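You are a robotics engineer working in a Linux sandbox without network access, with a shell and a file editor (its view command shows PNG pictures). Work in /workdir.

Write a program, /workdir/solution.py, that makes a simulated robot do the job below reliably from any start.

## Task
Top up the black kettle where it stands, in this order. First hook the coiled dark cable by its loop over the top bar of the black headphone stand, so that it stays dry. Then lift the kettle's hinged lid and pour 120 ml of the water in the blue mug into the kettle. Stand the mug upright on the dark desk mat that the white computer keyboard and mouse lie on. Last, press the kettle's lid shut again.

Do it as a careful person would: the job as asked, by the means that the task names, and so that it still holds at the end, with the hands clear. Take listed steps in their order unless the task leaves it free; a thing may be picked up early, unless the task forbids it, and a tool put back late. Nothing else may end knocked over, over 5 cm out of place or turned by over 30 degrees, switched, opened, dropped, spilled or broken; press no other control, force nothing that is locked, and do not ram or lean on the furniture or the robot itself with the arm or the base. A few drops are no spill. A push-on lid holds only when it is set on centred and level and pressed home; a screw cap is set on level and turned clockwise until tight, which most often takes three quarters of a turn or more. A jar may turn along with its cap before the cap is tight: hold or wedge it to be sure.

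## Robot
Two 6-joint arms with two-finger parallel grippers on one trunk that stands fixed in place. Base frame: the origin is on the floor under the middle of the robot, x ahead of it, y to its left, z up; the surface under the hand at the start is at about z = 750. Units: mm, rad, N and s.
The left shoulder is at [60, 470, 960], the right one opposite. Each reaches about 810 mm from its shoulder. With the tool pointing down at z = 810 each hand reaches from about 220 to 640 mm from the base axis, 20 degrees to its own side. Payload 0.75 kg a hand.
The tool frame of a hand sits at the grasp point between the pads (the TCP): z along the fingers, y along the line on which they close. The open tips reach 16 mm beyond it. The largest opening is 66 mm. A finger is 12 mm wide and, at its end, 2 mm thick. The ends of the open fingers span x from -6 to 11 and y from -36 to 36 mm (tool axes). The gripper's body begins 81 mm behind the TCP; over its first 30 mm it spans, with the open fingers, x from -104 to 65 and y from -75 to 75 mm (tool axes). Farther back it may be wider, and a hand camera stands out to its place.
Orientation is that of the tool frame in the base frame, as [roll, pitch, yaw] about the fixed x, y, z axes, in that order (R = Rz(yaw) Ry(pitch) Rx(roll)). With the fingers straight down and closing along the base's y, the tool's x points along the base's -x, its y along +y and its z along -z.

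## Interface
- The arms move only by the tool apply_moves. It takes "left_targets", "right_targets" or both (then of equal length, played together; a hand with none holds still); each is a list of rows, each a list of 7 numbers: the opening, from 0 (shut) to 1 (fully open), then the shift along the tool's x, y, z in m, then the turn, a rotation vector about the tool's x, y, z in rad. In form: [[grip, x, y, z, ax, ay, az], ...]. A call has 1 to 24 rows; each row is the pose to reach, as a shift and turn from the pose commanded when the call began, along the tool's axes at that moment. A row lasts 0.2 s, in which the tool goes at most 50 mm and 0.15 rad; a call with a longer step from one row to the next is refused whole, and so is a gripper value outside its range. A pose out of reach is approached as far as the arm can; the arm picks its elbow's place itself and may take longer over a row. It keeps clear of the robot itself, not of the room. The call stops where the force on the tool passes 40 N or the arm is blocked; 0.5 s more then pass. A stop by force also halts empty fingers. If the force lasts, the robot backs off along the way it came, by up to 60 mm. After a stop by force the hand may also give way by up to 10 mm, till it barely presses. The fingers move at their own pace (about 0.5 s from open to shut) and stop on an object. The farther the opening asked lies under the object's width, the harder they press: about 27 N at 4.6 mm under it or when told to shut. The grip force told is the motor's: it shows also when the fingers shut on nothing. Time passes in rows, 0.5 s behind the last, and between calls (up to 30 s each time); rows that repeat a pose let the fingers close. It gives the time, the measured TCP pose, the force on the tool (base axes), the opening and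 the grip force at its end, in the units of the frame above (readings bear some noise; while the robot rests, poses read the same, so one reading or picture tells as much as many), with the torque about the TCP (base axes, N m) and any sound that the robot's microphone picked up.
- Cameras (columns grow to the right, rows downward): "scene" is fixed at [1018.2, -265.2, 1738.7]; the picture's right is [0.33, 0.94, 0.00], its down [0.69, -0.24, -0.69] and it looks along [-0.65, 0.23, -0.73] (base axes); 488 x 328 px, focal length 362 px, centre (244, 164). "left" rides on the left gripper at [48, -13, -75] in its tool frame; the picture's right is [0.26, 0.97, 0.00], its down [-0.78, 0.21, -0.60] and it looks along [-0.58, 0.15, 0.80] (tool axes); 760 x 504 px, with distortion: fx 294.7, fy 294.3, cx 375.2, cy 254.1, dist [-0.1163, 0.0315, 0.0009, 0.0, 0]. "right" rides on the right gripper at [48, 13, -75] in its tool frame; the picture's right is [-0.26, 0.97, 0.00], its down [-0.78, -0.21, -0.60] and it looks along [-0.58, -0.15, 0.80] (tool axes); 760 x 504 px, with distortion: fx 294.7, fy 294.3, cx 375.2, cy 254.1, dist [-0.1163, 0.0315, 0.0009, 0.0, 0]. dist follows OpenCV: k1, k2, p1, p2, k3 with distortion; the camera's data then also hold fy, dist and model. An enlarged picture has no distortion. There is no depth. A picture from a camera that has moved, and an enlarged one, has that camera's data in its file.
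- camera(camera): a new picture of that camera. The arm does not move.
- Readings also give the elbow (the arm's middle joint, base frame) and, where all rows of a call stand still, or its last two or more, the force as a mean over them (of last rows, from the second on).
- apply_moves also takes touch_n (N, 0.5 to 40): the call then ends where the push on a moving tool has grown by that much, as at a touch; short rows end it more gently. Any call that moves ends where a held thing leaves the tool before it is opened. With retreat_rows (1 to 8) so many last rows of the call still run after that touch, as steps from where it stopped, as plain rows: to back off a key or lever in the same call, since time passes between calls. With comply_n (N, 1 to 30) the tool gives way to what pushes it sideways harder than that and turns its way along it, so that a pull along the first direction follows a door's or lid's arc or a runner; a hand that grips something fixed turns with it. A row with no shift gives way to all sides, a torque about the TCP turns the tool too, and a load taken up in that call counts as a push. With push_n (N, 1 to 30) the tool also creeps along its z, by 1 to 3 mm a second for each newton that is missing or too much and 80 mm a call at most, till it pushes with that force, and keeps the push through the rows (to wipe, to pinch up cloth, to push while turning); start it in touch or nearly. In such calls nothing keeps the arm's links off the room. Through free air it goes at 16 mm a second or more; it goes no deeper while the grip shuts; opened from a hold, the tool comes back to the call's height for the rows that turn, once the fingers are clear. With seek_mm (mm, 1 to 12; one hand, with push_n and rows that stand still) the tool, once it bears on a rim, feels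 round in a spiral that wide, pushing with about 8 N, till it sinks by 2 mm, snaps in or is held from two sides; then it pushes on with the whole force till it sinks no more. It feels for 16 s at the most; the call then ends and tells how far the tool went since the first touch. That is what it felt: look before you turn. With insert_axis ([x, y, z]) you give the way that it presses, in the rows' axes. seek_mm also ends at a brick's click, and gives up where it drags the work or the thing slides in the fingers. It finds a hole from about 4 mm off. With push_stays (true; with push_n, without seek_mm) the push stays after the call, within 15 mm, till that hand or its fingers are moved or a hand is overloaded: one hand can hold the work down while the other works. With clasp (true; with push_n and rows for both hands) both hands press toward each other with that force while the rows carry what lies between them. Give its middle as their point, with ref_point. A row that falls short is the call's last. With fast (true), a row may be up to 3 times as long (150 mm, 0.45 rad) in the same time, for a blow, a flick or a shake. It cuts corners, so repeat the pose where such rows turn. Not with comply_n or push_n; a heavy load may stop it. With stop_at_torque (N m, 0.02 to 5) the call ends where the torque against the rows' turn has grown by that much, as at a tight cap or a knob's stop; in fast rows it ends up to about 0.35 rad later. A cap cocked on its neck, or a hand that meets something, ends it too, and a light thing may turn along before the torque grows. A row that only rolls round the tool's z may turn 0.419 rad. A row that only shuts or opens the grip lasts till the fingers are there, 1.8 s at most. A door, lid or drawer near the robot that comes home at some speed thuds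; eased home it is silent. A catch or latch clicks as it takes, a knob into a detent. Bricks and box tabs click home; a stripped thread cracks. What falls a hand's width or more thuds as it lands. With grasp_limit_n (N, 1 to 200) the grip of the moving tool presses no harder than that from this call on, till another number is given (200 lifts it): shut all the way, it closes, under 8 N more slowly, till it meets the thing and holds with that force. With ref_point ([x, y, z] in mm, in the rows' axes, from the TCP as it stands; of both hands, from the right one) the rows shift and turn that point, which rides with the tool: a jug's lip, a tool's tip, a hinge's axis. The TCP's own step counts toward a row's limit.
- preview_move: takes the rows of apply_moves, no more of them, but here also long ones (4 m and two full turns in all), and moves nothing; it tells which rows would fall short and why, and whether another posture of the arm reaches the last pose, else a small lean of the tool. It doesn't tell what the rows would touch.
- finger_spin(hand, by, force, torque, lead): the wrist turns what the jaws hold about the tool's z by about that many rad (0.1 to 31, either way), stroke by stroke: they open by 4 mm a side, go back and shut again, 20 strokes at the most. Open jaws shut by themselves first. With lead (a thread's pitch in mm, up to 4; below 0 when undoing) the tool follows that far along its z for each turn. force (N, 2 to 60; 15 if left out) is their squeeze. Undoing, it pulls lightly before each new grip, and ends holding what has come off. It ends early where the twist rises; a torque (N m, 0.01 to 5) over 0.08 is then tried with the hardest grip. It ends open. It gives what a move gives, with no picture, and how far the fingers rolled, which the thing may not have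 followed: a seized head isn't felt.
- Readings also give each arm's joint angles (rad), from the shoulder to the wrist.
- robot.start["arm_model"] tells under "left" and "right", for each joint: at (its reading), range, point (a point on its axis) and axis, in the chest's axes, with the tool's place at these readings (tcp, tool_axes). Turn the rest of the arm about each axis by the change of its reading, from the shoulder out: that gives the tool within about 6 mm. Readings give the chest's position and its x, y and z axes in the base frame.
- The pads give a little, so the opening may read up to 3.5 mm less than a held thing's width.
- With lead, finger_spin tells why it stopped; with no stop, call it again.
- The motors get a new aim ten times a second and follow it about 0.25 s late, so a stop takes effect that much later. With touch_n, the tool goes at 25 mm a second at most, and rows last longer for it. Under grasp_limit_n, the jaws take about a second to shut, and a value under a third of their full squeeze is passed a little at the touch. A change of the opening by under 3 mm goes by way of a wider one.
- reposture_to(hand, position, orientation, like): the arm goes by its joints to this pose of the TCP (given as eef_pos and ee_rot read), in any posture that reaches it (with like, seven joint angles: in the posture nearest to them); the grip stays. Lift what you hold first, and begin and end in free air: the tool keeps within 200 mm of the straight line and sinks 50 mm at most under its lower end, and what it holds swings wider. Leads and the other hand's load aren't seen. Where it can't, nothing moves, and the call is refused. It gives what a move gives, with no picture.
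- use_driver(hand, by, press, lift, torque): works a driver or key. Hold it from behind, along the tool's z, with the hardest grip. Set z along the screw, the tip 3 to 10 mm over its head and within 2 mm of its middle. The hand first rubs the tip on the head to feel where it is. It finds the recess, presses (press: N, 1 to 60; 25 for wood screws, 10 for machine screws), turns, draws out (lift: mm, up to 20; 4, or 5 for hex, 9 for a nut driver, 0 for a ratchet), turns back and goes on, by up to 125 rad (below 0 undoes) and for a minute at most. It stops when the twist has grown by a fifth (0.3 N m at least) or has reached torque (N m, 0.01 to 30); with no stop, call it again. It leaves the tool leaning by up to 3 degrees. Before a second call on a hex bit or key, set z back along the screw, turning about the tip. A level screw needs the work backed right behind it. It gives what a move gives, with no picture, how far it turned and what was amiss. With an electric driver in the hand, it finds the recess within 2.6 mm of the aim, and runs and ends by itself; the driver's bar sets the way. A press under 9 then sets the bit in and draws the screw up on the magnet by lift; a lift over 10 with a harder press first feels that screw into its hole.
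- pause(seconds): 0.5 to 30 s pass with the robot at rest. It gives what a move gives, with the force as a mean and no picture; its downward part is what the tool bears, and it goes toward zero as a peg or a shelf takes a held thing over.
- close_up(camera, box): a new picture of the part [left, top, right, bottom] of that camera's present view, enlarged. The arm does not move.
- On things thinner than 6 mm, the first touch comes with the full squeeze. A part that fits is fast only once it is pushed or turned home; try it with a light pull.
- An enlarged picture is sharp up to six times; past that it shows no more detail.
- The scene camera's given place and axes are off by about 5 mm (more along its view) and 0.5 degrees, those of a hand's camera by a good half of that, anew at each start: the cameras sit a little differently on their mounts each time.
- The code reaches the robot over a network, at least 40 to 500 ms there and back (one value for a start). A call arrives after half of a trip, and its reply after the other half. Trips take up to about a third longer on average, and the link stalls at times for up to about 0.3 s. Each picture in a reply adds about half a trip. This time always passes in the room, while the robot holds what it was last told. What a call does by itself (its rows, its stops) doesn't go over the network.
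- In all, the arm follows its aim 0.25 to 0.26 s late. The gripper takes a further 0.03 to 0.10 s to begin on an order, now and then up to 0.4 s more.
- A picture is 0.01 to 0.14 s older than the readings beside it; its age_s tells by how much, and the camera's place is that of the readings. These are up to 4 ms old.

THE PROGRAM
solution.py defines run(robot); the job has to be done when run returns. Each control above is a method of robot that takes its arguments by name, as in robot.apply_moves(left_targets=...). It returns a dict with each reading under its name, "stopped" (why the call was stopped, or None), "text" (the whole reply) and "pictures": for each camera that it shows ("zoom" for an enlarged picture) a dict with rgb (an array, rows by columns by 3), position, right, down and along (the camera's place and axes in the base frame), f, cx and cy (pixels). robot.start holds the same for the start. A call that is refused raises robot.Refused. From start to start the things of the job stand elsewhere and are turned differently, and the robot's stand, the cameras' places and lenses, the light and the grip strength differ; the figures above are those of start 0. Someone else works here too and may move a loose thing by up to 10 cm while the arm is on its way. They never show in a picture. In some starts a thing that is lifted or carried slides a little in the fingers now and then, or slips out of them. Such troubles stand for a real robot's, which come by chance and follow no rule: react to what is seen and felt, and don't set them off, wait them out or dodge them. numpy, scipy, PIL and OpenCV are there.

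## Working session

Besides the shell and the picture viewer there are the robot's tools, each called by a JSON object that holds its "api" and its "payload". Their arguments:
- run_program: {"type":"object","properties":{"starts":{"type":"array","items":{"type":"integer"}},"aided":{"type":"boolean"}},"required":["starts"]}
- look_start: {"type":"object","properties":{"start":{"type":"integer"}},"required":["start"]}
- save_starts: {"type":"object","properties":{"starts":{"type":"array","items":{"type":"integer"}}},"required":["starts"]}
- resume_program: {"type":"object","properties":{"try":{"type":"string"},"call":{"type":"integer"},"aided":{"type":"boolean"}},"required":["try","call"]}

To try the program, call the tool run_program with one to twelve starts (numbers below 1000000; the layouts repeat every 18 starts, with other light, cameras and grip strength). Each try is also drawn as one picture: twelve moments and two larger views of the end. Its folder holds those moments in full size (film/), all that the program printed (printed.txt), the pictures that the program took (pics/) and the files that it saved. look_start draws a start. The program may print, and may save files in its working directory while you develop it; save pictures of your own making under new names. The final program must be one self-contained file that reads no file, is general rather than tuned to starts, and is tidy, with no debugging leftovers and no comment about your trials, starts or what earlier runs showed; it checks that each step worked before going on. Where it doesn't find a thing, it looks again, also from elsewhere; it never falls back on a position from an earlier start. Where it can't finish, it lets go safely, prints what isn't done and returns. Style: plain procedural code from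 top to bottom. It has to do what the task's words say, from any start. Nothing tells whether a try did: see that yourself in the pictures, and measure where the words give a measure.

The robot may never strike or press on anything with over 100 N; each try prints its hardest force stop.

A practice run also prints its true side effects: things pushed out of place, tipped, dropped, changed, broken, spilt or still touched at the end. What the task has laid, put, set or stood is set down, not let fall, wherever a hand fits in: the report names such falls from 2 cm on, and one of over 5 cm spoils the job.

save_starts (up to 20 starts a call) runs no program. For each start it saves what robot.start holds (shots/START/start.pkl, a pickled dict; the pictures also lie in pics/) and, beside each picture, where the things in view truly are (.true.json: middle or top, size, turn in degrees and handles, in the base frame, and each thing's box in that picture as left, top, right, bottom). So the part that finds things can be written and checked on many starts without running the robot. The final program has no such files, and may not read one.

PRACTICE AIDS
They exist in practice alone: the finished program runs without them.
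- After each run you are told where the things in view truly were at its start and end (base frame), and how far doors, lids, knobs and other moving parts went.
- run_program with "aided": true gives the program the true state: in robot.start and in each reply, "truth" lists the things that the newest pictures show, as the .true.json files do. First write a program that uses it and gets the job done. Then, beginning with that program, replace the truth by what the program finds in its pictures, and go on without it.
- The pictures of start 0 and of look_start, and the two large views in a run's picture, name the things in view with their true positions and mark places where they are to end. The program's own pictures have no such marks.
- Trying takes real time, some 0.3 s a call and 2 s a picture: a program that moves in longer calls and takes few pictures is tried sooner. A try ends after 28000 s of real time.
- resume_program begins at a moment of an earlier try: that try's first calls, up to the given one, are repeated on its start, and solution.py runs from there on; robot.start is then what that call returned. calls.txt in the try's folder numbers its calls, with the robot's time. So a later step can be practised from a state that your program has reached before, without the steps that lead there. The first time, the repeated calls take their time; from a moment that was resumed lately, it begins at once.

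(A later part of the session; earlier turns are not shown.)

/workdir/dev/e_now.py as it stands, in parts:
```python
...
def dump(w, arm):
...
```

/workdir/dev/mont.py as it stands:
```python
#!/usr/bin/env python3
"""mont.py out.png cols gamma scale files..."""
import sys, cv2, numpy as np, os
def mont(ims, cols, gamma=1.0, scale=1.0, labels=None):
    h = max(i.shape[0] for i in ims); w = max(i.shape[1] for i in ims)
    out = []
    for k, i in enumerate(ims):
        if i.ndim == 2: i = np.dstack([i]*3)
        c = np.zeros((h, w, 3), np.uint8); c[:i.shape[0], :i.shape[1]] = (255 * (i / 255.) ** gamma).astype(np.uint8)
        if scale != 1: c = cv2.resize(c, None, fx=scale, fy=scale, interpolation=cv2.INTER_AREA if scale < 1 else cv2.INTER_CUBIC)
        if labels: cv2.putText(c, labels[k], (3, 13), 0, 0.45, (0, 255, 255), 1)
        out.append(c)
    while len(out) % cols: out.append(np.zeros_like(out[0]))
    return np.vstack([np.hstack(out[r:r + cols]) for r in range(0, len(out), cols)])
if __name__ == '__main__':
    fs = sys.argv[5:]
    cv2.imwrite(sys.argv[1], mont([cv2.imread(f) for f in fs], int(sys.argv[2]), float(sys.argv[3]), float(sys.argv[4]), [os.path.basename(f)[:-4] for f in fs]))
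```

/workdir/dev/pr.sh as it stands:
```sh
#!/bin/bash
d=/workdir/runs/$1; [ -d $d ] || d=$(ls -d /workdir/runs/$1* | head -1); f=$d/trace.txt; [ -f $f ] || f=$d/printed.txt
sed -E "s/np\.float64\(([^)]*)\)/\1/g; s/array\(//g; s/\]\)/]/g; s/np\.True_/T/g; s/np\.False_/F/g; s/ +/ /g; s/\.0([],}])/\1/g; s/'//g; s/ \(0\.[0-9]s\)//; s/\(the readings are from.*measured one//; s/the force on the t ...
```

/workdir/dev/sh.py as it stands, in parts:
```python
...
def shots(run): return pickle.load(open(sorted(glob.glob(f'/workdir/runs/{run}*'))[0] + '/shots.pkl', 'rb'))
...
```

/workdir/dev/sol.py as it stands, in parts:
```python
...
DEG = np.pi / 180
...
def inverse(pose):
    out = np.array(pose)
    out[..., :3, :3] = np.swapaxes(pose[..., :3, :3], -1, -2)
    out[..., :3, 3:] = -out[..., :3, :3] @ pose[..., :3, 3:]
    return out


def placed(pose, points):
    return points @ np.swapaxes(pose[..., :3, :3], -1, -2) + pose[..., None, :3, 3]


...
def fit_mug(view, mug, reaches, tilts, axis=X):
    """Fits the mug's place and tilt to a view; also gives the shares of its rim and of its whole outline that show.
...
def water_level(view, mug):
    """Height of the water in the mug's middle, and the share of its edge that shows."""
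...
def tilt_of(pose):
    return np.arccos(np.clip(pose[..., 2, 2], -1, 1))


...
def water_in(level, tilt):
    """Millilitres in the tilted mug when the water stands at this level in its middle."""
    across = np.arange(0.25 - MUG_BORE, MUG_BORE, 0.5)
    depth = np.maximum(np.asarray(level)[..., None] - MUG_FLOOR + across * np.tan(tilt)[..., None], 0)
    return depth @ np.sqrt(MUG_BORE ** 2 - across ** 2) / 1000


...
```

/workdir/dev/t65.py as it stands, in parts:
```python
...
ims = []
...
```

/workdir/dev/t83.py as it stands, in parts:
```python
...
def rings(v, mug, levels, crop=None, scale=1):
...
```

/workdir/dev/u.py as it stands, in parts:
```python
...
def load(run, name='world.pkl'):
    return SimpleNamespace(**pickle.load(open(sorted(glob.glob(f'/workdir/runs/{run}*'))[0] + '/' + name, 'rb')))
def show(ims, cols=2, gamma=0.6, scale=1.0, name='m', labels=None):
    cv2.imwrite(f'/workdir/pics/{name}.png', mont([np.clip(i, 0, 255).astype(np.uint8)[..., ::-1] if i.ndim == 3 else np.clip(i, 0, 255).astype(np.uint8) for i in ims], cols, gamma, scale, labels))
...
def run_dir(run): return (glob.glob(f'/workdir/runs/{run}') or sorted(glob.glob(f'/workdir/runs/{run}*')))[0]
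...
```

{"api": "run_program", "payload": {"starts": [38,39,40,42,44,45,48,49], "aided": true}}

```text
start 38: the program ran to its end; ended at 349 s after 164 calls; force stops 0; side effects: mug blue tipped; spilled 77 ml or g; mug blue is still touched; something was spilt; picture: runs/030_start38/film.png
truly, at the start (base frame, mm): coiled cable middle [328.0, -362.0, 757.0], turned 87.0 degrees; headphone stand top [476.0, -439.0, 1020.0], turned -171.0 degrees; kettle lid middle [367.0, -39.0, 949.0], turned to -0.0 degrees (shut 0.0, open 82.0); mug middle [363.0, 172.0, 797.0], turned 88.0 degrees; kettle middle [379.0, -64.0, 848.0], turned -64.0 degrees; desk mat middle [716.0, 255.0, 751.0], turned -91.0 degrees; kettle switch middle [303.0, -129.0, 772.0], turned to -0.0 degrees (shut 0.0, open 14.0)
truly, at the end (base frame, mm): coiled cable middle [328.0, -362.0, 757.0], turned 87.0 degrees; headphone stand top [476.0, -439.0, 1020.0], turned -171.0 degrees; kettle lid middle [388.0, -87.0, 1006.0], turned to 81.8 degrees (shut 0.0, open 82.0); mug middle [607.0, 284.0, 1007.0], turned 180.0 degrees; kettle middle [379.0, -67.0, 848.0], turned -66.0 degrees; desk mat middle [716.0, 255.0, 751.0], turned -91.0 degrees; space key middle [760.0, 344.0, 759.0], slid to -0.0 (shut 0.0, open 2.0); right alt key middle [759.0, 271.0, 759.0], slid to -0.0 (shut 0.0, open 2.0); n key middle [779.0, 336.0, 760.0], slid to -0.0 (shut 0.0, open 2.0); m key middle [778.0, 318.0, 760.0], slid to -0.0 (shut 0.0, open 2.0); b key middle [779.0, 355.0, 760.0], slid to -0.0 (shut 0.0, open 2.0); comma key middle [778.0, 299.0, 760.0], slid to -0.0 (shut 0.0, open 2.0); menu key middle [759.0, 244.0, 759.0], slid to -0.0 (shut 0.0, open 2.0); alt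 key middle [761.0, 416.0, 759.0], slid to -0.0 (shut 0.0, open 2.0); v key middle [779.0, 374.0, 760.0], slid to -0.0 (shut 0.0, open 2.0); point key middle [778.0, 281.0, 760.0], slid to -0.0 (shut 0.0, open 2.0)
truly, parts that move: kettle lid turns from 0 (shut) to 82 (open) degrees: -0 at the start, -0 to 81.8 on the way, 81.8 at the end; kettle switch turns from 0 (shut) to 14 (open) degrees: -0 at the start, -0 to -0 on the way, 0 at the end; arrow left key slides from 0 (shut) to 2 (open) mm: -0 at the start, -0 to -0 on the way, -0 at the end; arrow down key slides from 0 (shut) to 2 (open) mm: -0 at the start, -0 to -0 on the way, -0 at the end; arrow right key slides from 0 (shut) to 2 (open) mm: -0 at the start, -0 to -0 on the way, -0 at the end; right ctrl key slides from 0 (shut) to 2 (open) mm: -0 at the start, -0 to -0 on the way, -0 at the end; number pad zero key slides from 0 (shut) to 2 (open) mm: -0 at the start, -0 to -0 on the way, -0 at the end; menu key slides from 0 (shut) to 2 (open) mm: -0 at the start, -0 to -0 on the way, -0 at the end

start 39: the program ran to its end; ended at 326 s after 160 calls; force stops 0; side effects: mug blue tipped; spilled 58 ml or g; mug blue is still touched; something was spilt; picture: runs/030_start39/film.png
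truly, at the start (base frame, mm): coiled cable middle [382.0, -229.0, 757.0], turned 4.0 degrees; headphone stand top [468.0, -373.0, 1020.0], turned -177.0 degrees; kettle lid middle [384.0, -22.0, 949.0], turned to -0.0 degrees (shut 0.0, open 82.0); mug middle [439.0, 202.0, 797.0], turned 62.0 degrees; kettle middle [412.0, -23.0, 848.0], turned -2.0 degrees; desk mat middle [716.0, 305.0, 751.0], turned -91.0 degrees; kettle switch middle [433.0, -120.0, 772.0], turned to -0.0 degrees (shut 0.0, open 14.0); headphone stand middle [468.0, -382.0, 890.0], turned -177.0 degrees
truly, at the end (base frame, mm): coiled cable middle [382.0, -229.0, 757.0], turned 4.0 degrees; headphone stand top [468.0, -373.0, 1020.0], turned -177.0 degrees; kettle lid middle [426.0, -23.0, 1005.0], turned to 74.9 degrees (shut 0.0, open 82.0); mug middle [567.0, 434.0, 995.0], turned 168.0 degrees; kettle middle [411.0, -23.0, 848.0], turned -1.0 degrees; desk mat middle [716.0, 305.0, 751.0], turned -91.0 degrees; space key middle [760.0, 394.0, 759.0], slid to -0.0 (shut 0.0, open 2.0); alt key middle [761.0, 466.0, 759.0], slid to -0.0 (shut 0.0, open 2.0); right alt key middle [759.0, 321.0, 759.0], slid to -0.0 (shut 0.0, open 2.0); n key middle [779.0, 386.0, 760.0], slid to -0.0 (shut 0.0, open 2.0); b key middle [779.0, 405.0, 760.0], slid to -0.0 (shut 0.0, open 2.0); m key middle [778.0, 368.0, 760.0], slid to -0.0 (shut 0.0, open 2.0); fn key middle [761.0, 491.0, 759.0], slid to -0.0 (shut 0.0, open 2.0); v key middle [779.0, 424.0, 760.0], slid to -0.0 (shut 0.0, open 2.0); menu key middle [759.0, 294.0, 759.0], slid to -0.0 (shut 0.0, open 2.0); c key middle [779.0, 442.0, 760.0], slid to -0.0 (shut 0.0, open 2.0)
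truly, parts that move: kettle lid turns from 0 (shut) to 82 (open) degrees: -0 at the start, -0 to 74.9 on the way, 74.9 at the end; kettle switch turns from 0 (shut) to 14 (open) degrees: -0 at the start, -0 to -0 on the way, 0 at the end; number pad comma key slides from 0 (shut) to 2 (open) mm: -0 at the start, -0 to -0 on the way, -0 at the end; number pad point key slides from 0 (shut) to 2 (open) mm: -0 at the start, -0 to -0 on the way, -0 at the end; number pad ok key slides from 0 (shut) to 2 (open) mm: -0 at the start, -0 to -0 on the way, -0 at the end; mouse button slides from 0 (shut) to 1 (open) mm: -0 at the start, -0 to -0 on the way, -0 at the end; arrow right key slides from 0 (shut) to 2 (open) mm: -0 at the start, -0 to -0 on the way, -0 at the end; number pad zero key slides from 0 (shut) to 2 (open) mm: -0 at the start, -0 to -0 on the way, -0 at the end

start 40: the program ran to its end; ended at 380 s after 167 calls; force stops 0; side effects: mug blue tipped; spilled 63 ml or g; mug blue is still touched; something was spilt; picture: runs/030_start40/film.png
truly, at the start (base frame, mm): coiled cable middle [263.0, -118.0, 757.0], turned -167.0 degrees; headphone stand top [314.0, -391.0, 1020.0], turned -152.0 degrees; kettle lid middle [421.0, -43.0, 949.0], turned to -0.0 degrees (shut 0.0, open 82.0); mug middle [332.0, 288.0, 797.0], turned -88.0 degrees; kettle middle [420.0, -71.0, 848.0], turned -90.0 degrees; desk mat middle [666.0, 305.0, 751.0], turned -91.0 degrees; kettle switch middle [323.0, -95.0, 772.0], turned to -0.0 degrees (shut 0.0, open 14.0); headphone stand middle [318.0, -399.0, 890.0], turned -152.0 degrees
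truly, at the end (base frame, mm): coiled cable middle [263.0, -118.0, 757.0], turned -167.0 degrees; headphone stand top [314.0, -391.0, 1020.0], turned -152.0 degrees; kettle lid middle [421.0, -93.0, 1006.0], turned to 81.9 degrees (shut 0.0, open 82.0); mug middle [527.0, 246.0, 1002.0], turned -15.0 degrees; kettle middle [420.0, -71.0, 848.0], turned -90.0 degrees; desk mat middle [666.0, 305.0, 751.0], turned -91.0 degrees; right ctrl key middle [709.0, 266.0, 759.0], slid to -0.0 (shut 0.0, open 2.0); arrow left key middle [709.0, 239.0, 759.0], slid to -0.0 (shut 0.0, open 2.0); menu key middle [709.0, 294.0, 759.0], slid to -0.0 (shut 0.0, open 2.0); arrow down key middle [709.0, 220.0, 759.0], slid to -0.0 (shut 0.0, open 2.0); right alt key middle [709.0, 321.0, 759.0], slid to -0.0 (shut 0.0, open 2.0); arrow right key middle [708.0, 202.0, 759.0], slid to -0.0 (shut 0.0, open 2.0); right shift key middle [728.0, 277.0, 760.0], slid to -0.0 (shut 0.0, open 2.0); arrow up key middle [727.0, 220.0, 760.0], slid to -0.0 (shut 0.0, open 2.0); slash key middle [728.0, 312.0, 760.0], slid to -0.0 (shut 0.0, open 2.0); number pad zero key middle [708.0, 170.0, 759.0], slid to -0.0 (shut 0.0, open 2.0)
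truly, parts that move: kettle lid turns from 0 (shut) to 82 (open) degrees: -0 at the start, -0 to 81.9 on the way, 81.9 at the end; kettle switch turns from 0 (shut) to 14 (open) degrees: -0 at the start, -0 to -0 on the way, 0 at the end; right alt key slides from 0 (shut) to 2 (open) mm: -0 at the start, -0 to -0 on the way, -0 at the end; menu key slides from 0 (shut) to 2 (open) mm: -0 at the start, -0 to -0 on the way, -0 at the end; space key slides from 0 (shut) to 2 (open) mm: -0 at the start, -0 to -0 on the way, -0 at the end; number pad comma key slides from 0 (shut) to 2 (open) mm: -0 at the start, -0 to -0 on the way, -0 at the end; number pad point key slides from 0 (shut) to 2 (open) mm: -0 at the start, -0 to -0 on the way, -0 at the end; mouse button slides from 0 (shut) to 1 (open) mm: -0 at the start, -0 to -0 on the way, -0 at the end

start 42: the program ran to its end; ended at 369 s after 180 calls; force stops 0; side effects: mug blue tipped; spilled 63 ml or g; mug blue is still touched; something was spilt; picture: runs/030_start42/film.png
truly, at the start (base frame, mm): coiled cable middle [291.0, -177.0, 757.0], turned -141.0 degrees; headphone stand top [423.0, -202.0, 1021.0], turned -90.0 degrees; kettle lid middle [372.0, 9.0, 949.0], turned to -0.0 degrees (shut 0.0, open 82.0); mug middle [343.0, 403.0, 797.0], turned 94.0 degrees; kettle middle [344.0, 4.0, 848.0], turned -169.0 degrees; desk mat middle [666.0, 405.0, 751.0], turned -91.0 degrees; kettle switch middle [302.0, 94.0, 772.0], turned to -0.0 degrees (shut 0.0, open 14.0); headphone stand middle [435.0, -201.0, 891.0], turned -90.0 degrees
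truly, at the end (base frame, mm): coiled cable middle [291.0, -177.0, 757.0], turned -141.0 degrees; headphone stand top [423.0, -202.0, 1021.0], turned -90.0 degrees; kettle lid middle [323.0, -2.0, 1006.0], turned to 81.8 degrees (shut 0.0, open 82.0); mug middle [447.0, 250.0, 933.0], turned -86.0 degrees; kettle middle [344.0, 3.0, 848.0], turned -169.0 degrees; desk mat middle [666.0, 405.0, 751.0], turned -91.0 degrees; kettle switch middle [303.0, 93.0, 772.0], turned to 0.0 degrees (shut 0.0, open 14.0); number pad zero key middle [708.0, 270.0, 759.0], slid to -0.0 (shut 0.0, open 2.0); arrow right key middle [708.0, 301.0, 759.0], slid to -0.0 (shut 0.0, open 2.0); arrow down key middle [709.0, 320.0, 759.0], slid to -0.0 (shut 0.0, open 2.0); number pad point key middle [708.0, 242.0, 759.0], slid to -0.0 (shut 0.0, open 2.0); arrow left key middle [709.0, 339.0, 759.0], slid to -0.0 (shut 0.0, open 2.0); number pad comma key middle [708.0, 223.0, 759.0], slid to -0.0 (shut 0.0, open 2.0); right ctrl key middle [709.0, 366.0, 759.0], slid to -0.0 (shut 0.0, open 2.0); number pad one key middle [727.0, 279.0, 760.0], slid to -0.0 (shut 0.0, open 2.0); number pad two key middle [727.0, 260.0, 760.0], slid to -0.0 (shut 0.0, open 2.0)
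truly, parts that move: kettle lid turns from 0 (shut) to 82 (open) degrees: -0 at the start, -0 to 82 on the way, 81.8 at the end; kettle switch turns from 0 (shut) to 14 (open) degrees: -0 at the start, -0 to -0 on the way, 0 at the end; arrow left key slides from 0 (shut) to 2 (open) mm: -0 at the start, -0 to -0 on the way, -0 at the end; arrow down key slides from 0 (shut) to 2 (open) mm: -0 at the start, -0 to -0 on the way, -0 at the end; right ctrl key slides from 0 (shut) to 2 (open) mm: -0 at the start, -0 to -0 on the way, -0 at the end; arrow right key slides from 0 (shut) to 2 (open) mm: -0 at the start, -0 to -0 on the way, -0 at the end; menu key slides from 0 (shut) to 2 (open) mm: -0 at the start, -0 to -0 on the way, -0 at the end; number pad zero key slides from 0 (shut) to 2 (open) mm: -0 at the start, -0 to -0 on the way, -0 at the end

start 44: the program ran to its end; ended at 358 s after 166 calls; force stops 0; side effects: mug blue tipped; spilled 53 ml or g; mug blue is still touched; something was spilt; picture: runs/030_start44/film.png
truly, at the start (base frame, mm): coiled cable middle [295.0, -203.0, 757.0], turned 74.0 degrees; headphone stand top [373.0, -392.0, 1020.0], turned 34.0 degrees; kettle lid middle [471.0, -43.0, 949.0], turned to -0.0 degrees (shut 0.0, open 82.0); mug middle [426.0, 149.0, 797.0], turned -131.0 degrees; kettle middle [470.0, -71.0, 848.0], turned -90.0 degrees; desk mat middle [716.0, 305.0, 751.0], turned -91.0 degrees; headphone stand middle [368.0, -385.0, 890.0], turned 34.0 degrees; kettle switch middle [373.0, -95.0, 772.0], turned to -0.0 degrees (shut 0.0, open 14.0)
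truly, at the end (base frame, mm): coiled cable middle [295.0, -203.0, 757.0], turned 74.0 degrees; headphone stand top [373.0, -392.0, 1020.0], turned 34.0 degrees; kettle lid middle [470.0, -93.0, 1006.0], turned to 81.9 degrees (shut 0.0, open 82.0); mug middle [615.0, 377.0, 1005.0], turned -166.0 degrees; kettle middle [470.0, -71.0, 848.0], turned -90.0 degrees; desk mat middle [716.0, 305.0, 751.0], turned -91.0 degrees; space key middle [760.0, 394.0, 759.0], slid to -0.0 (shut 0.0, open 2.0); alt key middle [761.0, 466.0, 759.0], slid to -0.0 (shut 0.0, open 2.0); fn key middle [761.0, 491.0, 759.0], slid to -0.0 (shut 0.0, open 2.0); v key middle [779.0, 424.0, 760.0], slid to -0.0 (shut 0.0, open 2.0); c key middle [779.0, 442.0, 760.0], slid to -0.0 (shut 0.0, open 2.0); x key middle [779.0, 461.0, 760.0], slid to -0.0 (shut 0.0, open 2.0); right alt key middle [759.0, 321.0, 759.0], slid to -0.0 (shut 0.0, open 2.0); z key middle [779.0, 479.0, 760.0], slid to -0.0 (shut 0.0, open 2.0); ctrl key middle [761.0, 517.0, 759.0], slid to -0.0 (shut 0.0, open 2.0); menu key middle [759.0, 294.0, 759.0], slid to -0.0 (shut 0.0, open 2.0)
truly, parts that move: kettle lid turns from 0 (shut) to 82 (open) degrees: -0 at the start, -0 to 81.9 on the way, 81.9 at the end; kettle switch turns from 0 (shut) to 14 (open) degrees: -0 at the start, -0 to -0 on the way, 0 at the end; number pad comma key slides from 0 (shut) to 2 (open) mm: -0 at the start, -0 to -0 on the way, -0 at the end; mouse wheel turns from 0 (shut) to 360 (open) degrees: 0 at the start, 0 to 0 on the way, 0 at the end; number pad point key slides from 0 (shut) to 2 (open) mm: -0 at the start, -0 to -0 on the way, -0 at the end; mouse button slides from 0 (shut) to 1 (open) mm: -0 at the start, -0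 to -0 on the way, -0 at the end; number pad ok key slides from 0 (shut) to 2 (open) mm: -0 at the start, -0 to -0 on the way, -0 at the end; number pad three key slides from 0 (shut) to 2 (open) mm: -0 at the start, -0 to -0 on the way, -0 at the end

start 45: the program ran to its end; ended at 380 s after 173 calls; force stops 0; side effects: mug blue tipped; spilled 67 ml or g; mug blue is still touched; something was spilt; picture: runs/030_start45/film.png
truly, at the start (base frame, mm): coiled cable middle [246.0, -202.0, 757.0], turned 165.0 degrees; headphone stand top [393.0, -263.0, 1020.0], turned -89.0 degrees; kettle lid middle [371.0, 38.0, 949.0], turned to -0.0 degrees (shut 0.0, open 82.0); mug middle [353.0, 355.0, 797.0], turned 29.0 degrees; kettle middle [376.0, 10.0, 848.0], turned -79.0 degrees; desk mat middle [666.0, 355.0, 751.0], turned -91.0 degrees; kettle switch middle [286.0, -32.0, 772.0], turned to -0.0 degrees (shut 0.0, open 14.0); headphone stand middle [402.0, -263.0, 890.0], turned -89.0 degrees
truly, at the end (base frame, mm): coiled cable middle [246.0, -202.0, 757.0], turned 165.0 degrees; headphone stand top [393.0, -263.0, 1020.0], turned -89.0 degrees; kettle lid middle [381.0, -11.0, 1006.0], turned to 81.8 degrees (shut 0.0, open 82.0); mug middle [607.0, 247.0, 1011.0], turned -77.0 degrees; kettle middle [376.0, 10.0, 848.0], turned -79.0 degrees; desk mat middle [666.0, 355.0, 751.0], turned -91.0 degrees; arrow down key middle [709.0, 270.0, 759.0], slid to -0.0 (shut 0.0, open 2.0); arrow right key middle [708.0, 252.0, 759.0], slid to -0.0 (shut 0.0, open 2.0); arrow left key middle [709.0, 289.0, 759.0], slid to -0.0 (shut 0.0, open 2.0); number pad zero key middle [708.0, 220.0, 759.0], slid to -0.0 (shut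 0.0, open 2.0); right ctrl key middle [709.0, 316.0, 759.0], slid to -0.0 (shut 0.0, open 2.0); number pad point key middle [708.0, 192.0, 759.0], slid to -0.0 (shut 0.0, open 2.0); menu key middle [709.0, 344.0, 759.0], slid to -0.0 (shut 0.0, open 2.0); arrow up key middle [727.0, 270.0, 760.0], slid to -0.0 (shut 0.0, open 2.0); number pad one key middle [727.0, 229.0, 760.0], slid to -0.0 (shut 0.0, open 2.0); number pad comma key middle [708.0, 173.0, 759.0], slid to -0.0 (shut 0.0, open 2.0)
truly, parts that move: kettle lid turns from 0 (shut) to 82 (open) degrees: -0 at the start, -0 to 82 on the way, 81.8 at the end; kettle switch turns from 0 (shut) to 14 (open) degrees: -0 at the start, -0 to -0 on the way, 0 at the end; menu key slides from 0 (shut) to 2 (open) mm: -0 at the start, -0 to -0 on the way, -0 at the end; right ctrl key slides from 0 (shut) to 2 (open) mm: -0 at the start, -0 to -0 on the way, -0 at the end; right alt key slides from 0 (shut) to 2 (open) mm: -0 at the start, -0 to -0 on the way, -0 at the end; arrow left key slides from 0 (shut) to 2 (open) mm: -0 at the start, -0 to -0 on the way, -0 at the end; arrow down key slides from 0 (shut) to 2 (open) mm: -0 at the start, -0 to -0 on the way, -0 at the end; space key slides from 0 (shut) to 2 (open) mm: -0 at the start, -0 to -0 on the way, -0 at the end

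start 48: the program ran to its end; ended at 337 s after 155 calls; force stops 0; side effects: mug blue tipped; spilled 180 ml or g; mug blue is still touched; something was spilt; picture: runs/030_start48/film.png
truly, at the start (base frame, mm): coiled cable middle [255.0, -280.0, 757.0], turned -4.0 degrees; headphone stand top [415.0, -457.0, 1020.0], turned 156.0 degrees; kettle lid middle [309.0, -57.0, 949.0], turned to -0.0 degrees (shut 0.0, open 82.0); mug middle [406.0, 187.0, 797.0], turned -160.0 degrees; kettle middle [329.0, -38.0, 848.0], turned 45.0 degrees; desk mat middle [666.0, 255.0, 751.0], turned -91.0 degrees; kettle switch middle [415.0, -88.0, 772.0], turned to -0.0 degrees (shut 0.0, open 14.0); headphone stand middle [411.0, -465.0, 890.0], turned 156.0 degrees
truly, at the end (base frame, mm): coiled cable middle [255.0, -280.0, 757.0], turned -4.0 degrees; headphone stand top [415.0, -457.0, 1020.0], turned 156.0 degrees; kettle lid middle [344.0, -21.0, 1006.0], turned to 82.0 degrees (shut 0.0, open 82.0); mug middle [157.0, 171.0, 965.0], turned 94.0 degrees; kettle middle [329.0, -37.0, 848.0], turned 46.0 degrees; desk mat middle [666.0, 255.0, 751.0], turned -91.0 degrees; kettle switch middle [415.0, -87.0, 772.0], turned to 0.0 degrees (shut 0.0, open 14.0)
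truly, parts that move: kettle lid turns from 0 (shut) to 82 (open) degrees: -0 at the start, -0 to 82 on the way, 82 at the end; kettle switch turns from 0 (shut) to 14 (open) degrees: -0 at the start, -0 to -0 on the way, 0 at the end; number pad comma key slides from 0 (shut) to 2 (open) mm: -0 at the start, -0 to -0 on the way, -0 at the end; number pad point key slides from 0 (shut) to 2 (open) mm: -0 at the start, -0 to -0 on the way, -0 at the end; number pad zero key slides from 0 (shut) to 2 (open) mm: -0 at the start, -0 to -0 on the way, -0 at the end; number pad ok key slides from 0 (shut) to 2 (open) mm: -0 at the start, -0 to -0 on the way, -0 at the end; arrow right key slides from 0 (shut) to 2 (open) mm: -0 at the start, -0 to -0 on the way, -0 at the end; number pad three key slides from 0 (shut) to 2 (open) mm: -0 at the start, -0 to -0 on the way, -0 at the end

start 49: the program ran to its end; ended at 357 s after 158 calls; force stops 0; side effects: mug blue tipped; spilled 68 ml or g; mug blue is still touched; something was spilt; picture: runs/030_start49/film.png
truly, at the start (base frame, mm): coiled cable middle [304.0, -213.0, 757.0], turned 97.0 degrees; headphone stand top [462.0, -352.0, 1020.0], turned -90.0 degrees; kettle lid middle [355.0, 8.0, 949.0], turned to -0.0 degrees (shut 0.0, open 82.0); mug middle [308.0, 275.0, 797.0], turned 9.0 degrees; kettle middle [382.0, -2.0, 848.0], turned -20.0 degrees; desk mat middle [716.0, 355.0, 751.0], turned -91.0 degrees; kettle switch middle [372.0, -101.0, 772.0], turned to -0.0 degrees (shut 0.0, open 14.0)
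truly, at the end (base frame, mm): coiled cable middle [304.0, -213.0, 757.0], turned 97.0 degrees; headphone stand top [462.0, -352.0, 1020.0], turned -90.0 degrees; kettle lid middle [404.0, -8.0, 1006.0], turned to 81.8 degrees (shut 0.0, open 82.0); mug middle [615.0, 273.0, 1019.0], turned 162.0 degrees; kettle middle [383.0, -1.0, 848.0], turned -19.0 degrees; desk mat middle [716.0, 355.0, 751.0], turned -91.0 degrees; arrow left key middle [759.0, 289.0, 759.0], slid to -0.0 (shut 0.0, open 2.0); right ctrl key middle [759.0, 316.0, 759.0], slid to -0.0 (shut 0.0, open 2.0); arrow down key middle [759.0, 270.0, 759.0], slid to -0.0 (shut 0.0, open 2.0); menu key middle [759.0, 344.0, 759.0], slid to -0.0 (shut 0.0, open 2.0); arrow right key middle [758.0, 252.0, 759.0], slid to -0.0 (shut 0.0, open 2.0); right alt key middle [759.0, 371.0, 759.0], slid to -0.0 (shut 0.0, open 2.0); number pad zero key middle [758.0, 220.0, 759.0], slid to -0.0 (shut 0.0, open 2.0); arrow up key middle [777.0, 270.0, 760.0], slid to -0.0 (shut 0.0, open 2.0); right shift key middle [778.0, 327.0, 760.0], slid to -0.0 (shut 0.0, open 2.0); slash key middle [778.0, 362.0, 760.0], slid to -0.0 (shut 0.0, open 2.0)
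truly, parts that move: kettle lid turns from 0 (shut) to 82 (open) degrees: -0 at the start, -0 to 81.9 on the way, 81.8 at the end; kettle switch turns from 0 (shut) to 14 (open) degrees: -0 at the start, -0 to -0 on the way, 0 at the end; right ctrl key slides from 0 (shut) to 2 (open) mm: -0 at the start, -0 to -0 on the way, -0 at the end; arrow left key slides from 0 (shut) to 2 (open) mm: -0 at the start, -0 to -0 on the way, -0 at the end; menu key slides from 0 (shut) to 2 (open) mm: -0 at the start, -0 to -0 on the way, -0 at the end; arrow down key slides from 0 (shut) to 2 (open) mm: -0 at the start, -0 to -0 on the way, -0 at the end; arrow right key slides from 0 (shut) to 2 (open) mm: -0 at the start, -0 to -0 on the way, -0 at the end; number pad zero key slides from 0 (shut) to 2 (open) mm: -0 at the start, -0 to -0 on the way, -0 at the end
```

```bash
cd /workdir/dev; for n in 38 39 40 42 44 45 48 49; do echo "#### $n"; ./pr.sh 030_start$n | sed -n '/== probe/,$p' | grep -E "gauge|sweep_to|POURED|seat_mug|STOP|SOUND|pourings 400|over_kettle" | sed -E 's/seat_mug left -> \(True//; s/pourings 400 left ->/P/; s/ 0\.7[0-9]* ->/ ->/; s/\{\[.*\] -?[0-9]+ (t[0-9]+)\}/\1/' | awk '/gauge/{n++} n<2 || /gauge/' | grep -v "over_kettle left -> True" | tr -d '\n' | sed 's/  */ /g'; echo; done
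```

```text
#### 38
 [60] gauge left -> 186.6 [87] 4.1 [5. 37. -9.] [0.4 0.05 -0.91] w 5.8 bend 100 F 16 t4) [90] 0.6 [5. 37. -10.] [0.4 0.06 -0.91] w 5.8 bend 95 F 16 t0) [90] P (-0.42 [216. 75.7 30. ]) [98] 25.5 [6. 36. -10.] [0.4 0.04 -0.91] w 5.4 bend 73 F 19 t26) [99] P (-0.5 [216. 82.5 30. ]) [103] 38.8 [8. 35. -13.] [0.39 -0.02 -0.92] w 4.9 bend 71 F 19 t38) [104] sweep_to_keep 186.6 126.6 -> 62.8 [107] P (-0.57 [216. 87.6 55. ]) [110] 38.5 [9. 34. -14.] [0.38 -0.06 -0.92] w 4.9 bend 67 F 12 t37) [111] sweep_to_keep 139.2 66.6 -> 75.0POURED True [118] 1.2 [9. 35. -13.] [0.38 -0.08 -0.92] w 4.9 bend 63 F 17 t1) [121] 0.1 [9. 35. -13.] [0.38 -0.08 -0.92] w 4.9 bend 66 F 2 t0) [127] gauge left -> 76.2
#### 39
 [62] gauge left -> 180.0 [90] 5.3 [5. -36. -10.] [0.43 -0.03 -0.9 ] w 7 bend 77 F 15 t5) [93] 13.4 [6. -37. -8.] [0.21 -0.02 -0.98] w 5.3 bend 80 F 23 t13) [93] P (-0.95 [64. -60.2 105. ]) [97] 33 [6. -37. -7.] [0.21 -0.02 -0.98] w 5.1 bend 75 F 13 t33) [98] P (-0.95 [64. -60.0 105. ]) [102] 42.2 [6. -37. -7.] [0.21 -0.02 -0.98] w 5.3 bend 64 F 13 t42) [103] sweep_to_keep 180.0 120.0 -> 64.0 [106] P (-0.95 [64. -60.1 105. ]) [109] 40.9 [6. -37. -7.] [0.21 -0.02 -0.98] w 5.3 bend 65 F 11 t41) [110] sweep_to_keep 122.4 60.0 -> 76.4POURED True [118] 1.2 [6. -37. -5.] [0.24 -0.01 -0.97] w 5.3 bend 59 F 23 t1) [121] 0.3 [6. -37. -5.] [0.24 -0.01 -0.97] w 5.3 bend 63 F 5 t1) [127] gauge left -> 60.9
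#### 40
 [63] gauge left -> 186.7 [90] 1.1 [6. 37. -10.] [0.46 0.02 -0.89] w 7.2 bend 105 F 16 t1) [93] 0.6 [6. 37. -10.] [0.46 0.02 -0.89] w 7.2 bend 102 F 15 t0) [93] P (-0.17 [200. -143.3 30. ]) [99] 27.7 [6. 37. -10.] [0.46 0.02 -0.89] w 7.2 bend 67 F 25 t28) [100] P (-0.18 [200. -143.1 30. ]) [106] 40.8 [6. 36. -10.] [0.46 0.01 -0.89] w 7.2 bend 68 F 14 t41) [107] sweep_to_keep 186.7 126.7 -> 62.8 [110] P (-0.2 [200. -142.9 30. ]) [113] 41.5 [6. 36. -10.] [0.46 0.01 -0.89] w 7.1 bend 68 F 17 t42) [114] sweep_to_keep 127.5 66.7 -> 74.7POURED True [126] 4.3 [6. 37. -9.] [0.39 0.02 -0.92] w 6.6 bend 63 F 22 t5) [129] 0.6 [6. 37. -9.] [0.39 0.02 -0.92] w 6.6 bend 59 F 23 t1) [135] gauge left -> 53.8
#### 42
 [63] gauge left -> 182.9 [90] 2.9 [4. 36. -9.] [0.44 0.03 -0.9 ] w 6.9 bend 133 F 17 t3) [93] 0.3 [4. 36. -9.] [0.43 0.04 -0.9 ] w 6.9 bend 131 F 17 t0) [93] P (-0.77 [136. -157.2 80. ]) [98] 25.1 [5. 36. -8.] [0.44 0.03 -0.9 ] w 6.8 bend 61 F 22 t25) [99] P (-0.66 [136. -162.6 80. ]) [107] 44.1 [5. 36. -7.] [0.36 0.03 -0.93] w 6.1 bend 59 F 9 t44) [113] P (-1.26 [136. -155.8 80. ]) [120] 41.5 [5. 36. -6.] [0.35 0.02 -0.94] w 6.1 bend 57 F 16 t41) [121] sweep_to_keep 182.9 122.9 -> 63.5 [124] P (-1.24 [136. -155.1 80. ]) [131] 42.6 [5. 36. -6.] [0.35 0.02 -0.94] w 5.7 bend 56 F 12 t42) [132] sweep_to_keep 123.5 62.9 -> 75.6POURED True [139] 3.8 [4. 36. -6.] [0.29 0.02 -0.96] w 5.4 bend 62 F 3 t3) [142] 0.9 [4. 36. -6.] [0.29 0.02 -0.96] w 5.4 bend 61 F 14 t1) [148] gauge left -> 65.9
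#### 44
 [61] gauge left -> 177.7 [89] 9.7 [4. 39. -9.] [0.34 0.08 -0.94] w 5.8 bend 74 F 15 t10) [92] 0.8 [3. 40. -10.] [0.34 0.08 -0.94] w 5.7 bend 79 F 21 t0) [92] P (-0.78 [192. 66.7 30. ]) [96] 25.3 [4. 39. -10.] [0.34 0.06 -0.94] w 5.8 bend 62 F 16 t25) [97] P (-0.84 [192. 61.7 30. ]) [101] 40.6 [5. 38. -10.] [0.33 0.03 -0.94] w 5.5 bend 55 F 22 t41) [102] sweep_to_keep 177.7 117.7 -> 64.5 [105] P (-0.91 [192. 62.1 30. ]) [108] 39.7 [6. 38. -11.] [0.33 -0.02 -0.94] w 5.1 bend 58 F 27 t40) [109] sweep_to_keep 126.9 57.7 -> 77.1POURED True [117] 5 [4. 39. -9.] [0.26 0.03 -0.96] w 4.7 bend 62 F 23 t5) [120] 0.3 [4. 39. -10.] [0.26 0.03 -0.96] w 4.7 bend 60 F 15 t1) [123] 0.3 [4. 39. -10.] [0.26 0.03 -0.97] w 4.7 bend 64 F 6 t1) [129] gauge left -> 63.4
#### 45
 [62] gauge left -> 184.7 [90] 0.4 [7. 35. -12.] [0.46 -0.01 -0.89] w 7.6 bend 136 F 18 t0) [93] 0.5 [7. 35. -12.] [0.46 -0.01 -0.89] w 7.5 bend 133 F 19 t0) [93] P (-0.19 [216. -111.7 55. ]) [96] 25.3 [7. 35. -12.] [0.46 -0.01 -0.89] w 7.5 bend 104 F 18 t26) [97] P (-0.21 [216. -111.5 55. ]) [100] 37.1 [9. 34. -13.] [0.45 -0.09 -0.89] w 7 bend 89 F 17 t37) [101] P (-0.25 [216. -111.4 80. ]) [104] 40.7 [9. 34. -13.] [0.45 -0.1 -0.89] w 7 bend 87 F 21 t41) [105] sweep_to_keep 184.7 124.7 -> 63.2 [108] P (-0.25 [216. -111.5 80. ]) [115] 42.2 [9. 33. -14.] [0.44 -0.09 -0.89] w 6.9 bend 87 F 13 t42) [116] sweep_to_keep 122.0 64.7 -> 75.1POURED True [129] 5.9 [6. 36. -10.] [0.39 -0. -0.92] w 6.1 bend 63 F 26 t6) [132] 1.1 [6. 36. -10.] [0.39 0.02 -0.92] w 6.1 bend 62 F 24 t1) [138] gauge left -> 77.2
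#### 48
 [61] gauge left -> 182.7 [89] 5.9 [4. -36. -8.] [0.39 -0.09 -0.92] w 6.3 bend 78 F 15 t7) [92] 0.3 [4. -36. -8.] [0.38 -0.09 -0.92] w 6.2 bend 72 F 15 t1) [92] P (-0.89 [104. -93.8 80. ]) [97] 25.3 [5. -35. -7.] [0.29 -0.04 -0.96] w 4.8 bend 56 F 26 t26) [98] P (-1.78 [112. -57.7 105. ]) [102] 41.2 [6. -35. -7.] [0.28 -0.02 -0.96] w 4.6 bend 49 F 27 t42) [103] sweep_to_keep 182.7 122.7 -> 63.5POURED False [109] 1.5 [5. -35. -5.] [0.26 -0.03 -0.96] w 4.4 bend 98 F 18 t2) [112] 0.3 [5. -35. -5.] [0.26 -0.03 -0.96] w 4.4 bend 101 F 5 t1) [118] gauge left -> 192.3
#### 49
 [59] gauge left -> 186.1 [86] 3.8 [4. -36. -8.] [0.42 -0.06 -0.91] w 7 bend 100 F 16 t5) [89] 1 [4. -37. -8.] [0.41 -0.07 -0.91] w 7.1 bend 97 F 15 t2) [89] P (-0.21 [48. -56.0 55. ]) [94] 27.6 [4. -37. -9.] [0.41 -0.08 -0.91] w 7 bend 74 F 12 t27) [95] P (-0.53 [48. -41.8 55. ]) [101] 39.9 [5. -36. -10.] [0.41 -0.04 -0.91] w 6.8 bend 87 F 8 t39) [102] sweep_to_keep 186.1 126.1 -> 62.9 [105] P (-0.34 [48. -43.2 55. ]) [108] 41.1 [5. -36. -9.] [0.4 -0.03 -0.91] w 6.8 bend 87 F 13 t41) [109] sweep_to_keep 128.7 66.1 -> 74.9POURED True [117] 4.7 [3. -37. -7.] [0.35 -0.09 -0.93] w 6.9 bend 62 F 21 t5) [120] 1 [3. -37. -7.] [0.34 -0.1 -0.93] w 7 bend 65 F 7 t1) [126] gauge left -> 58.9
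```

```bash
cd /workdir/dev; cat > t85.py <<'E'
from u import *
import sol
TRUE = {'030_start38': 77, '030_start39': 58, '030_start40': 63, '030_start42': 63, '030_start44': 53, '030_start45': 67, '030_start48': 180, '030_start49': 68, '026_start29': 62}
def data():
    if os.path.exists('gauges.pkl'): return pickle.load(open('gauges.pkl', 'rb'))
    out = []
    for run, left in TRUE.items():
        S = pickle.load(open(run_dir(run) + '/shots.pkl', 'rb')); held = min(v.call for v in S if v.loads['left'] and v.loads['left'][0] == 'mug')
        for v in S:
            if v.camera != 'scene' and v.f > 400 and not v.loads[v.camera]:
                mug, rim, share = fit_mug(v, v.things['mug'], (8, 4, 2, 1), (0.03, 0.03)); v.cache = {}
                out.append((run, 180 if v.call < held else left, v, mug, rim, share))
    pickle.dump(out, open('gauges.pkl', 'wb')); return out
if __name__ == '__main__':
    last = None
    for run, true, v, mug, rim, share in data():
        eye = placed(inverse(mug), v.pose[None, :3, 3])[0]; level, edge = water_level(v, mug); v.cache = {}
        if last != (run, true): print('\n', run[-2:], true, end=': ')
        last = run, true
        print(f"[{np.degrees(np.arctan2(eye[2] - 95, np.hypot(*eye[:2]))):.0f}° t{tilt_of(mug)/DEG:.1f} {level:.1f} e{edge:.2f} {water_in(level, 0.0) - true:+.0f}]", end=' ')
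E
python3 t85.py
```

```text
 38 180: [75° t0.3 56.5 e0.64 +7] [52° t0.5 55.4 e0.35 +3] [60° t0.5 55.6 e0.50 +3] [54° t0.5 55.5 e0.40 +3] [53° t0.1 54.9 e0.36 +1] [53° t0.2 54.9 e0.38 +1] 
 38 77: [77° t0.5 27.1 e0.44 +1] [52° t0.2 26.7 e0.31 -0] [59° t0.3 26.6 e0.32 -1] [52° t0.5 22.5 e0.10 -16] [55° t0.2 26.6 e0.33 -1] [53° t0.2 27.2 e0.23 +1] 
 39 180: [68° t0.1 54.7 e0.53 -0] [50° t0.1 54.8 e0.34 +0] [59° t0.1 54.9 e0.46 +1] [53° t0.3 55.0 e0.36 +1] [53° t0.0 54.7 e0.42 -0] [52° t0.1 54.7 e0.41 -0] 
 39 58: [75° t0.8 22.6 e0.43 +3] [52° t0.0 22.1 e0.27 +2] [60° t0.1 21.7 e0.41 +0] [52° t0.7 24.2 e0.04 +9] [54° t0.1 21.9 e0.28 +1] [52° t0.1 21.8 e0.21 +0] 
 40 180: [75° t0.5 56.6 e0.54 +7] [50° t0.3 54.7 e0.41 +0] [57° t0.2 54.8 e0.42 +0] [54° t0.4 55.1 e0.39 +1] [52° t0.1 54.6 e0.44 -0] [51° t0.1 54.8 e0.38 +0] 
 40 63: [75° t0.8 20.6 e0.54 -9] [50° t0.3 83.5 e0.03 +224] [57° t0.3 83.7 e0.03 +224] [52° t0.3 83.7 e0.03 +224] [54° t0.3 23.4 e0.21 +1] [53° t0.3 23.1 e0.19 +0] 
 42 180: [67° t0.1 55.5 e0.54 +3] [48° t0.1 54.8 e0.34 +0] [57° t0.1 55.0 e0.41 +1] [55° t0.5 55.6 e0.44 +3] [51° t0.2 54.9 e0.37 +1] [51° t0.2 54.8 e0.37 +1] 
 42 63: [2° t25.1 12.0 e0.00 -41] [22° t43.2 51.4 e0.02 +105] [28° t42.5 40.7 e0.01 +65] [67° t0.5 23.8 e0.32 +3] [50° t0.5 19.3 e0.08 -14] [57° t0.5 18.0 e0.09 -19] [52° t0.5 19.1 e0.09 -15] [54° t0.2 22.6 e0.16 -2] [53° t0.4 22.5 e0.19 -2] 
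 44 180: [68° t0.4 54.1 e0.52 -2] [50° t0.3 54.8 e0.39 +0] [58° t0.3 54.6 e0.40 -0] [52° t0.3 54.5 e0.40 -1] [54° t1.2 55.1 e0.43 +1] [53° t1.2 55.3 e0.41 +2] 
 44 53: [75° t1.6 23.2 e0.28 +11] [51° t0.5 92.8 e0.19 +268] [59° t0.6 20.9 e0.26 +2] [52° t0.5 92.9 e0.12 +268] [53° t0.9 20.9 e0.30 +2] [52° t0.5 21.5 e0.23 +4] 
 45 180: [75° t0.3 56.0 e0.63 +5] [49° t0.2 54.6 e0.41 -0] [58° t0.3 54.8 e0.41 +0] [53° t0.3 55.4 e0.43 +3] [52° t0.2 54.6 e0.38 -0] [51° t0.3 54.9 e0.37 +1] 
 45 67: [63° t41.9 12.0 e0.00 -45] [76° t1.8 29.0 e0.19 +18] [51° t0.5 24.1 e0.20 -0] [58° t0.5 23.6 e0.17 -2] [53° t0.2 19.5 e0.04 -17] [54° t0.5 24.1 e0.17 -0] [52° t0.5 23.8 e0.22 -1] 
 48 180: [68° t0.3 55.4 e0.53 +3] [50° t0.3 54.6 e0.28 -0] [58° t0.2 55.0 e0.41 +1] [52° t0.1 54.9 e0.39 +1] [54° t0.6 54.8 e0.42 +0] [54° t0.6 54.9 e0.41 +1] [75° t1.7 58.1 e0.27 +13] [50° t0.4 51.0 e0.15 -14] [58° t0.2 50.0 e0.09 -17] [52° t0.2 55.5 e0.07 +3] [53° t0.7 54.8 e0.39 +0] [54° t0.6 54.5 e0.24 -1] 
 49 180: [76° t0.3 56.4 e0.58 +6] [50° t0.1 54.9 e0.34 +1] [59° t0.2 55.1 e0.43 +1] [52° t0.4 55.1 e0.42 +1] [53° t0.2 55.0 e0.43 +1] [53° t0.1 54.9 e0.36 +1] 
 49 68: [75° t0.4 21.9 e0.58 -9] [50° t0.2 24.5 e0.23 +1] [58° t0.2 24.4 e0.29 -0] [54° t0.4 82.0 e0.07 +213] [53° t0.2 24.5 e0.23 +0] [51° t0.3 24.4 e0.17 +0] 
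 29 180: [68° t0.4 55.6 e0.41 +3] 
 29 62: [77° t0.3 19.7 e0.43 -11] 
```

```bash
cd /workdir/dev; cat > t86.py <<'E'
from t85 import *
from t83 import rings
D = data(); ims = []; lab = []
for k, (run, true, v, mug, rim, share) in enumerate(D):
    eye = placed(inverse(mug), v.pose[None, :3, 3])[0]; el = np.degrees(np.arctan2(eye[2] - 95, np.hypot(*eye[:2])))
    if 45 < el < 62 and tilt_of(mug) < 0.1:
        level, edge = water_level(v, mug); v.cache = {}
        if abs(water_in(level, 0.0) - true) > 5:
            ims.append(rings(v, mug, [6 + true / 3.696])[1][::1, ::1]); lab.append(f'{k} {run[-2:]} {level:.0f} e{edge:.2f} r{rim:.2f} s{share:.2f}')
show(ims, 5, 0.8, 0.62, labels=lab)
E
python3 t86.py
```

```text
(no output)
```

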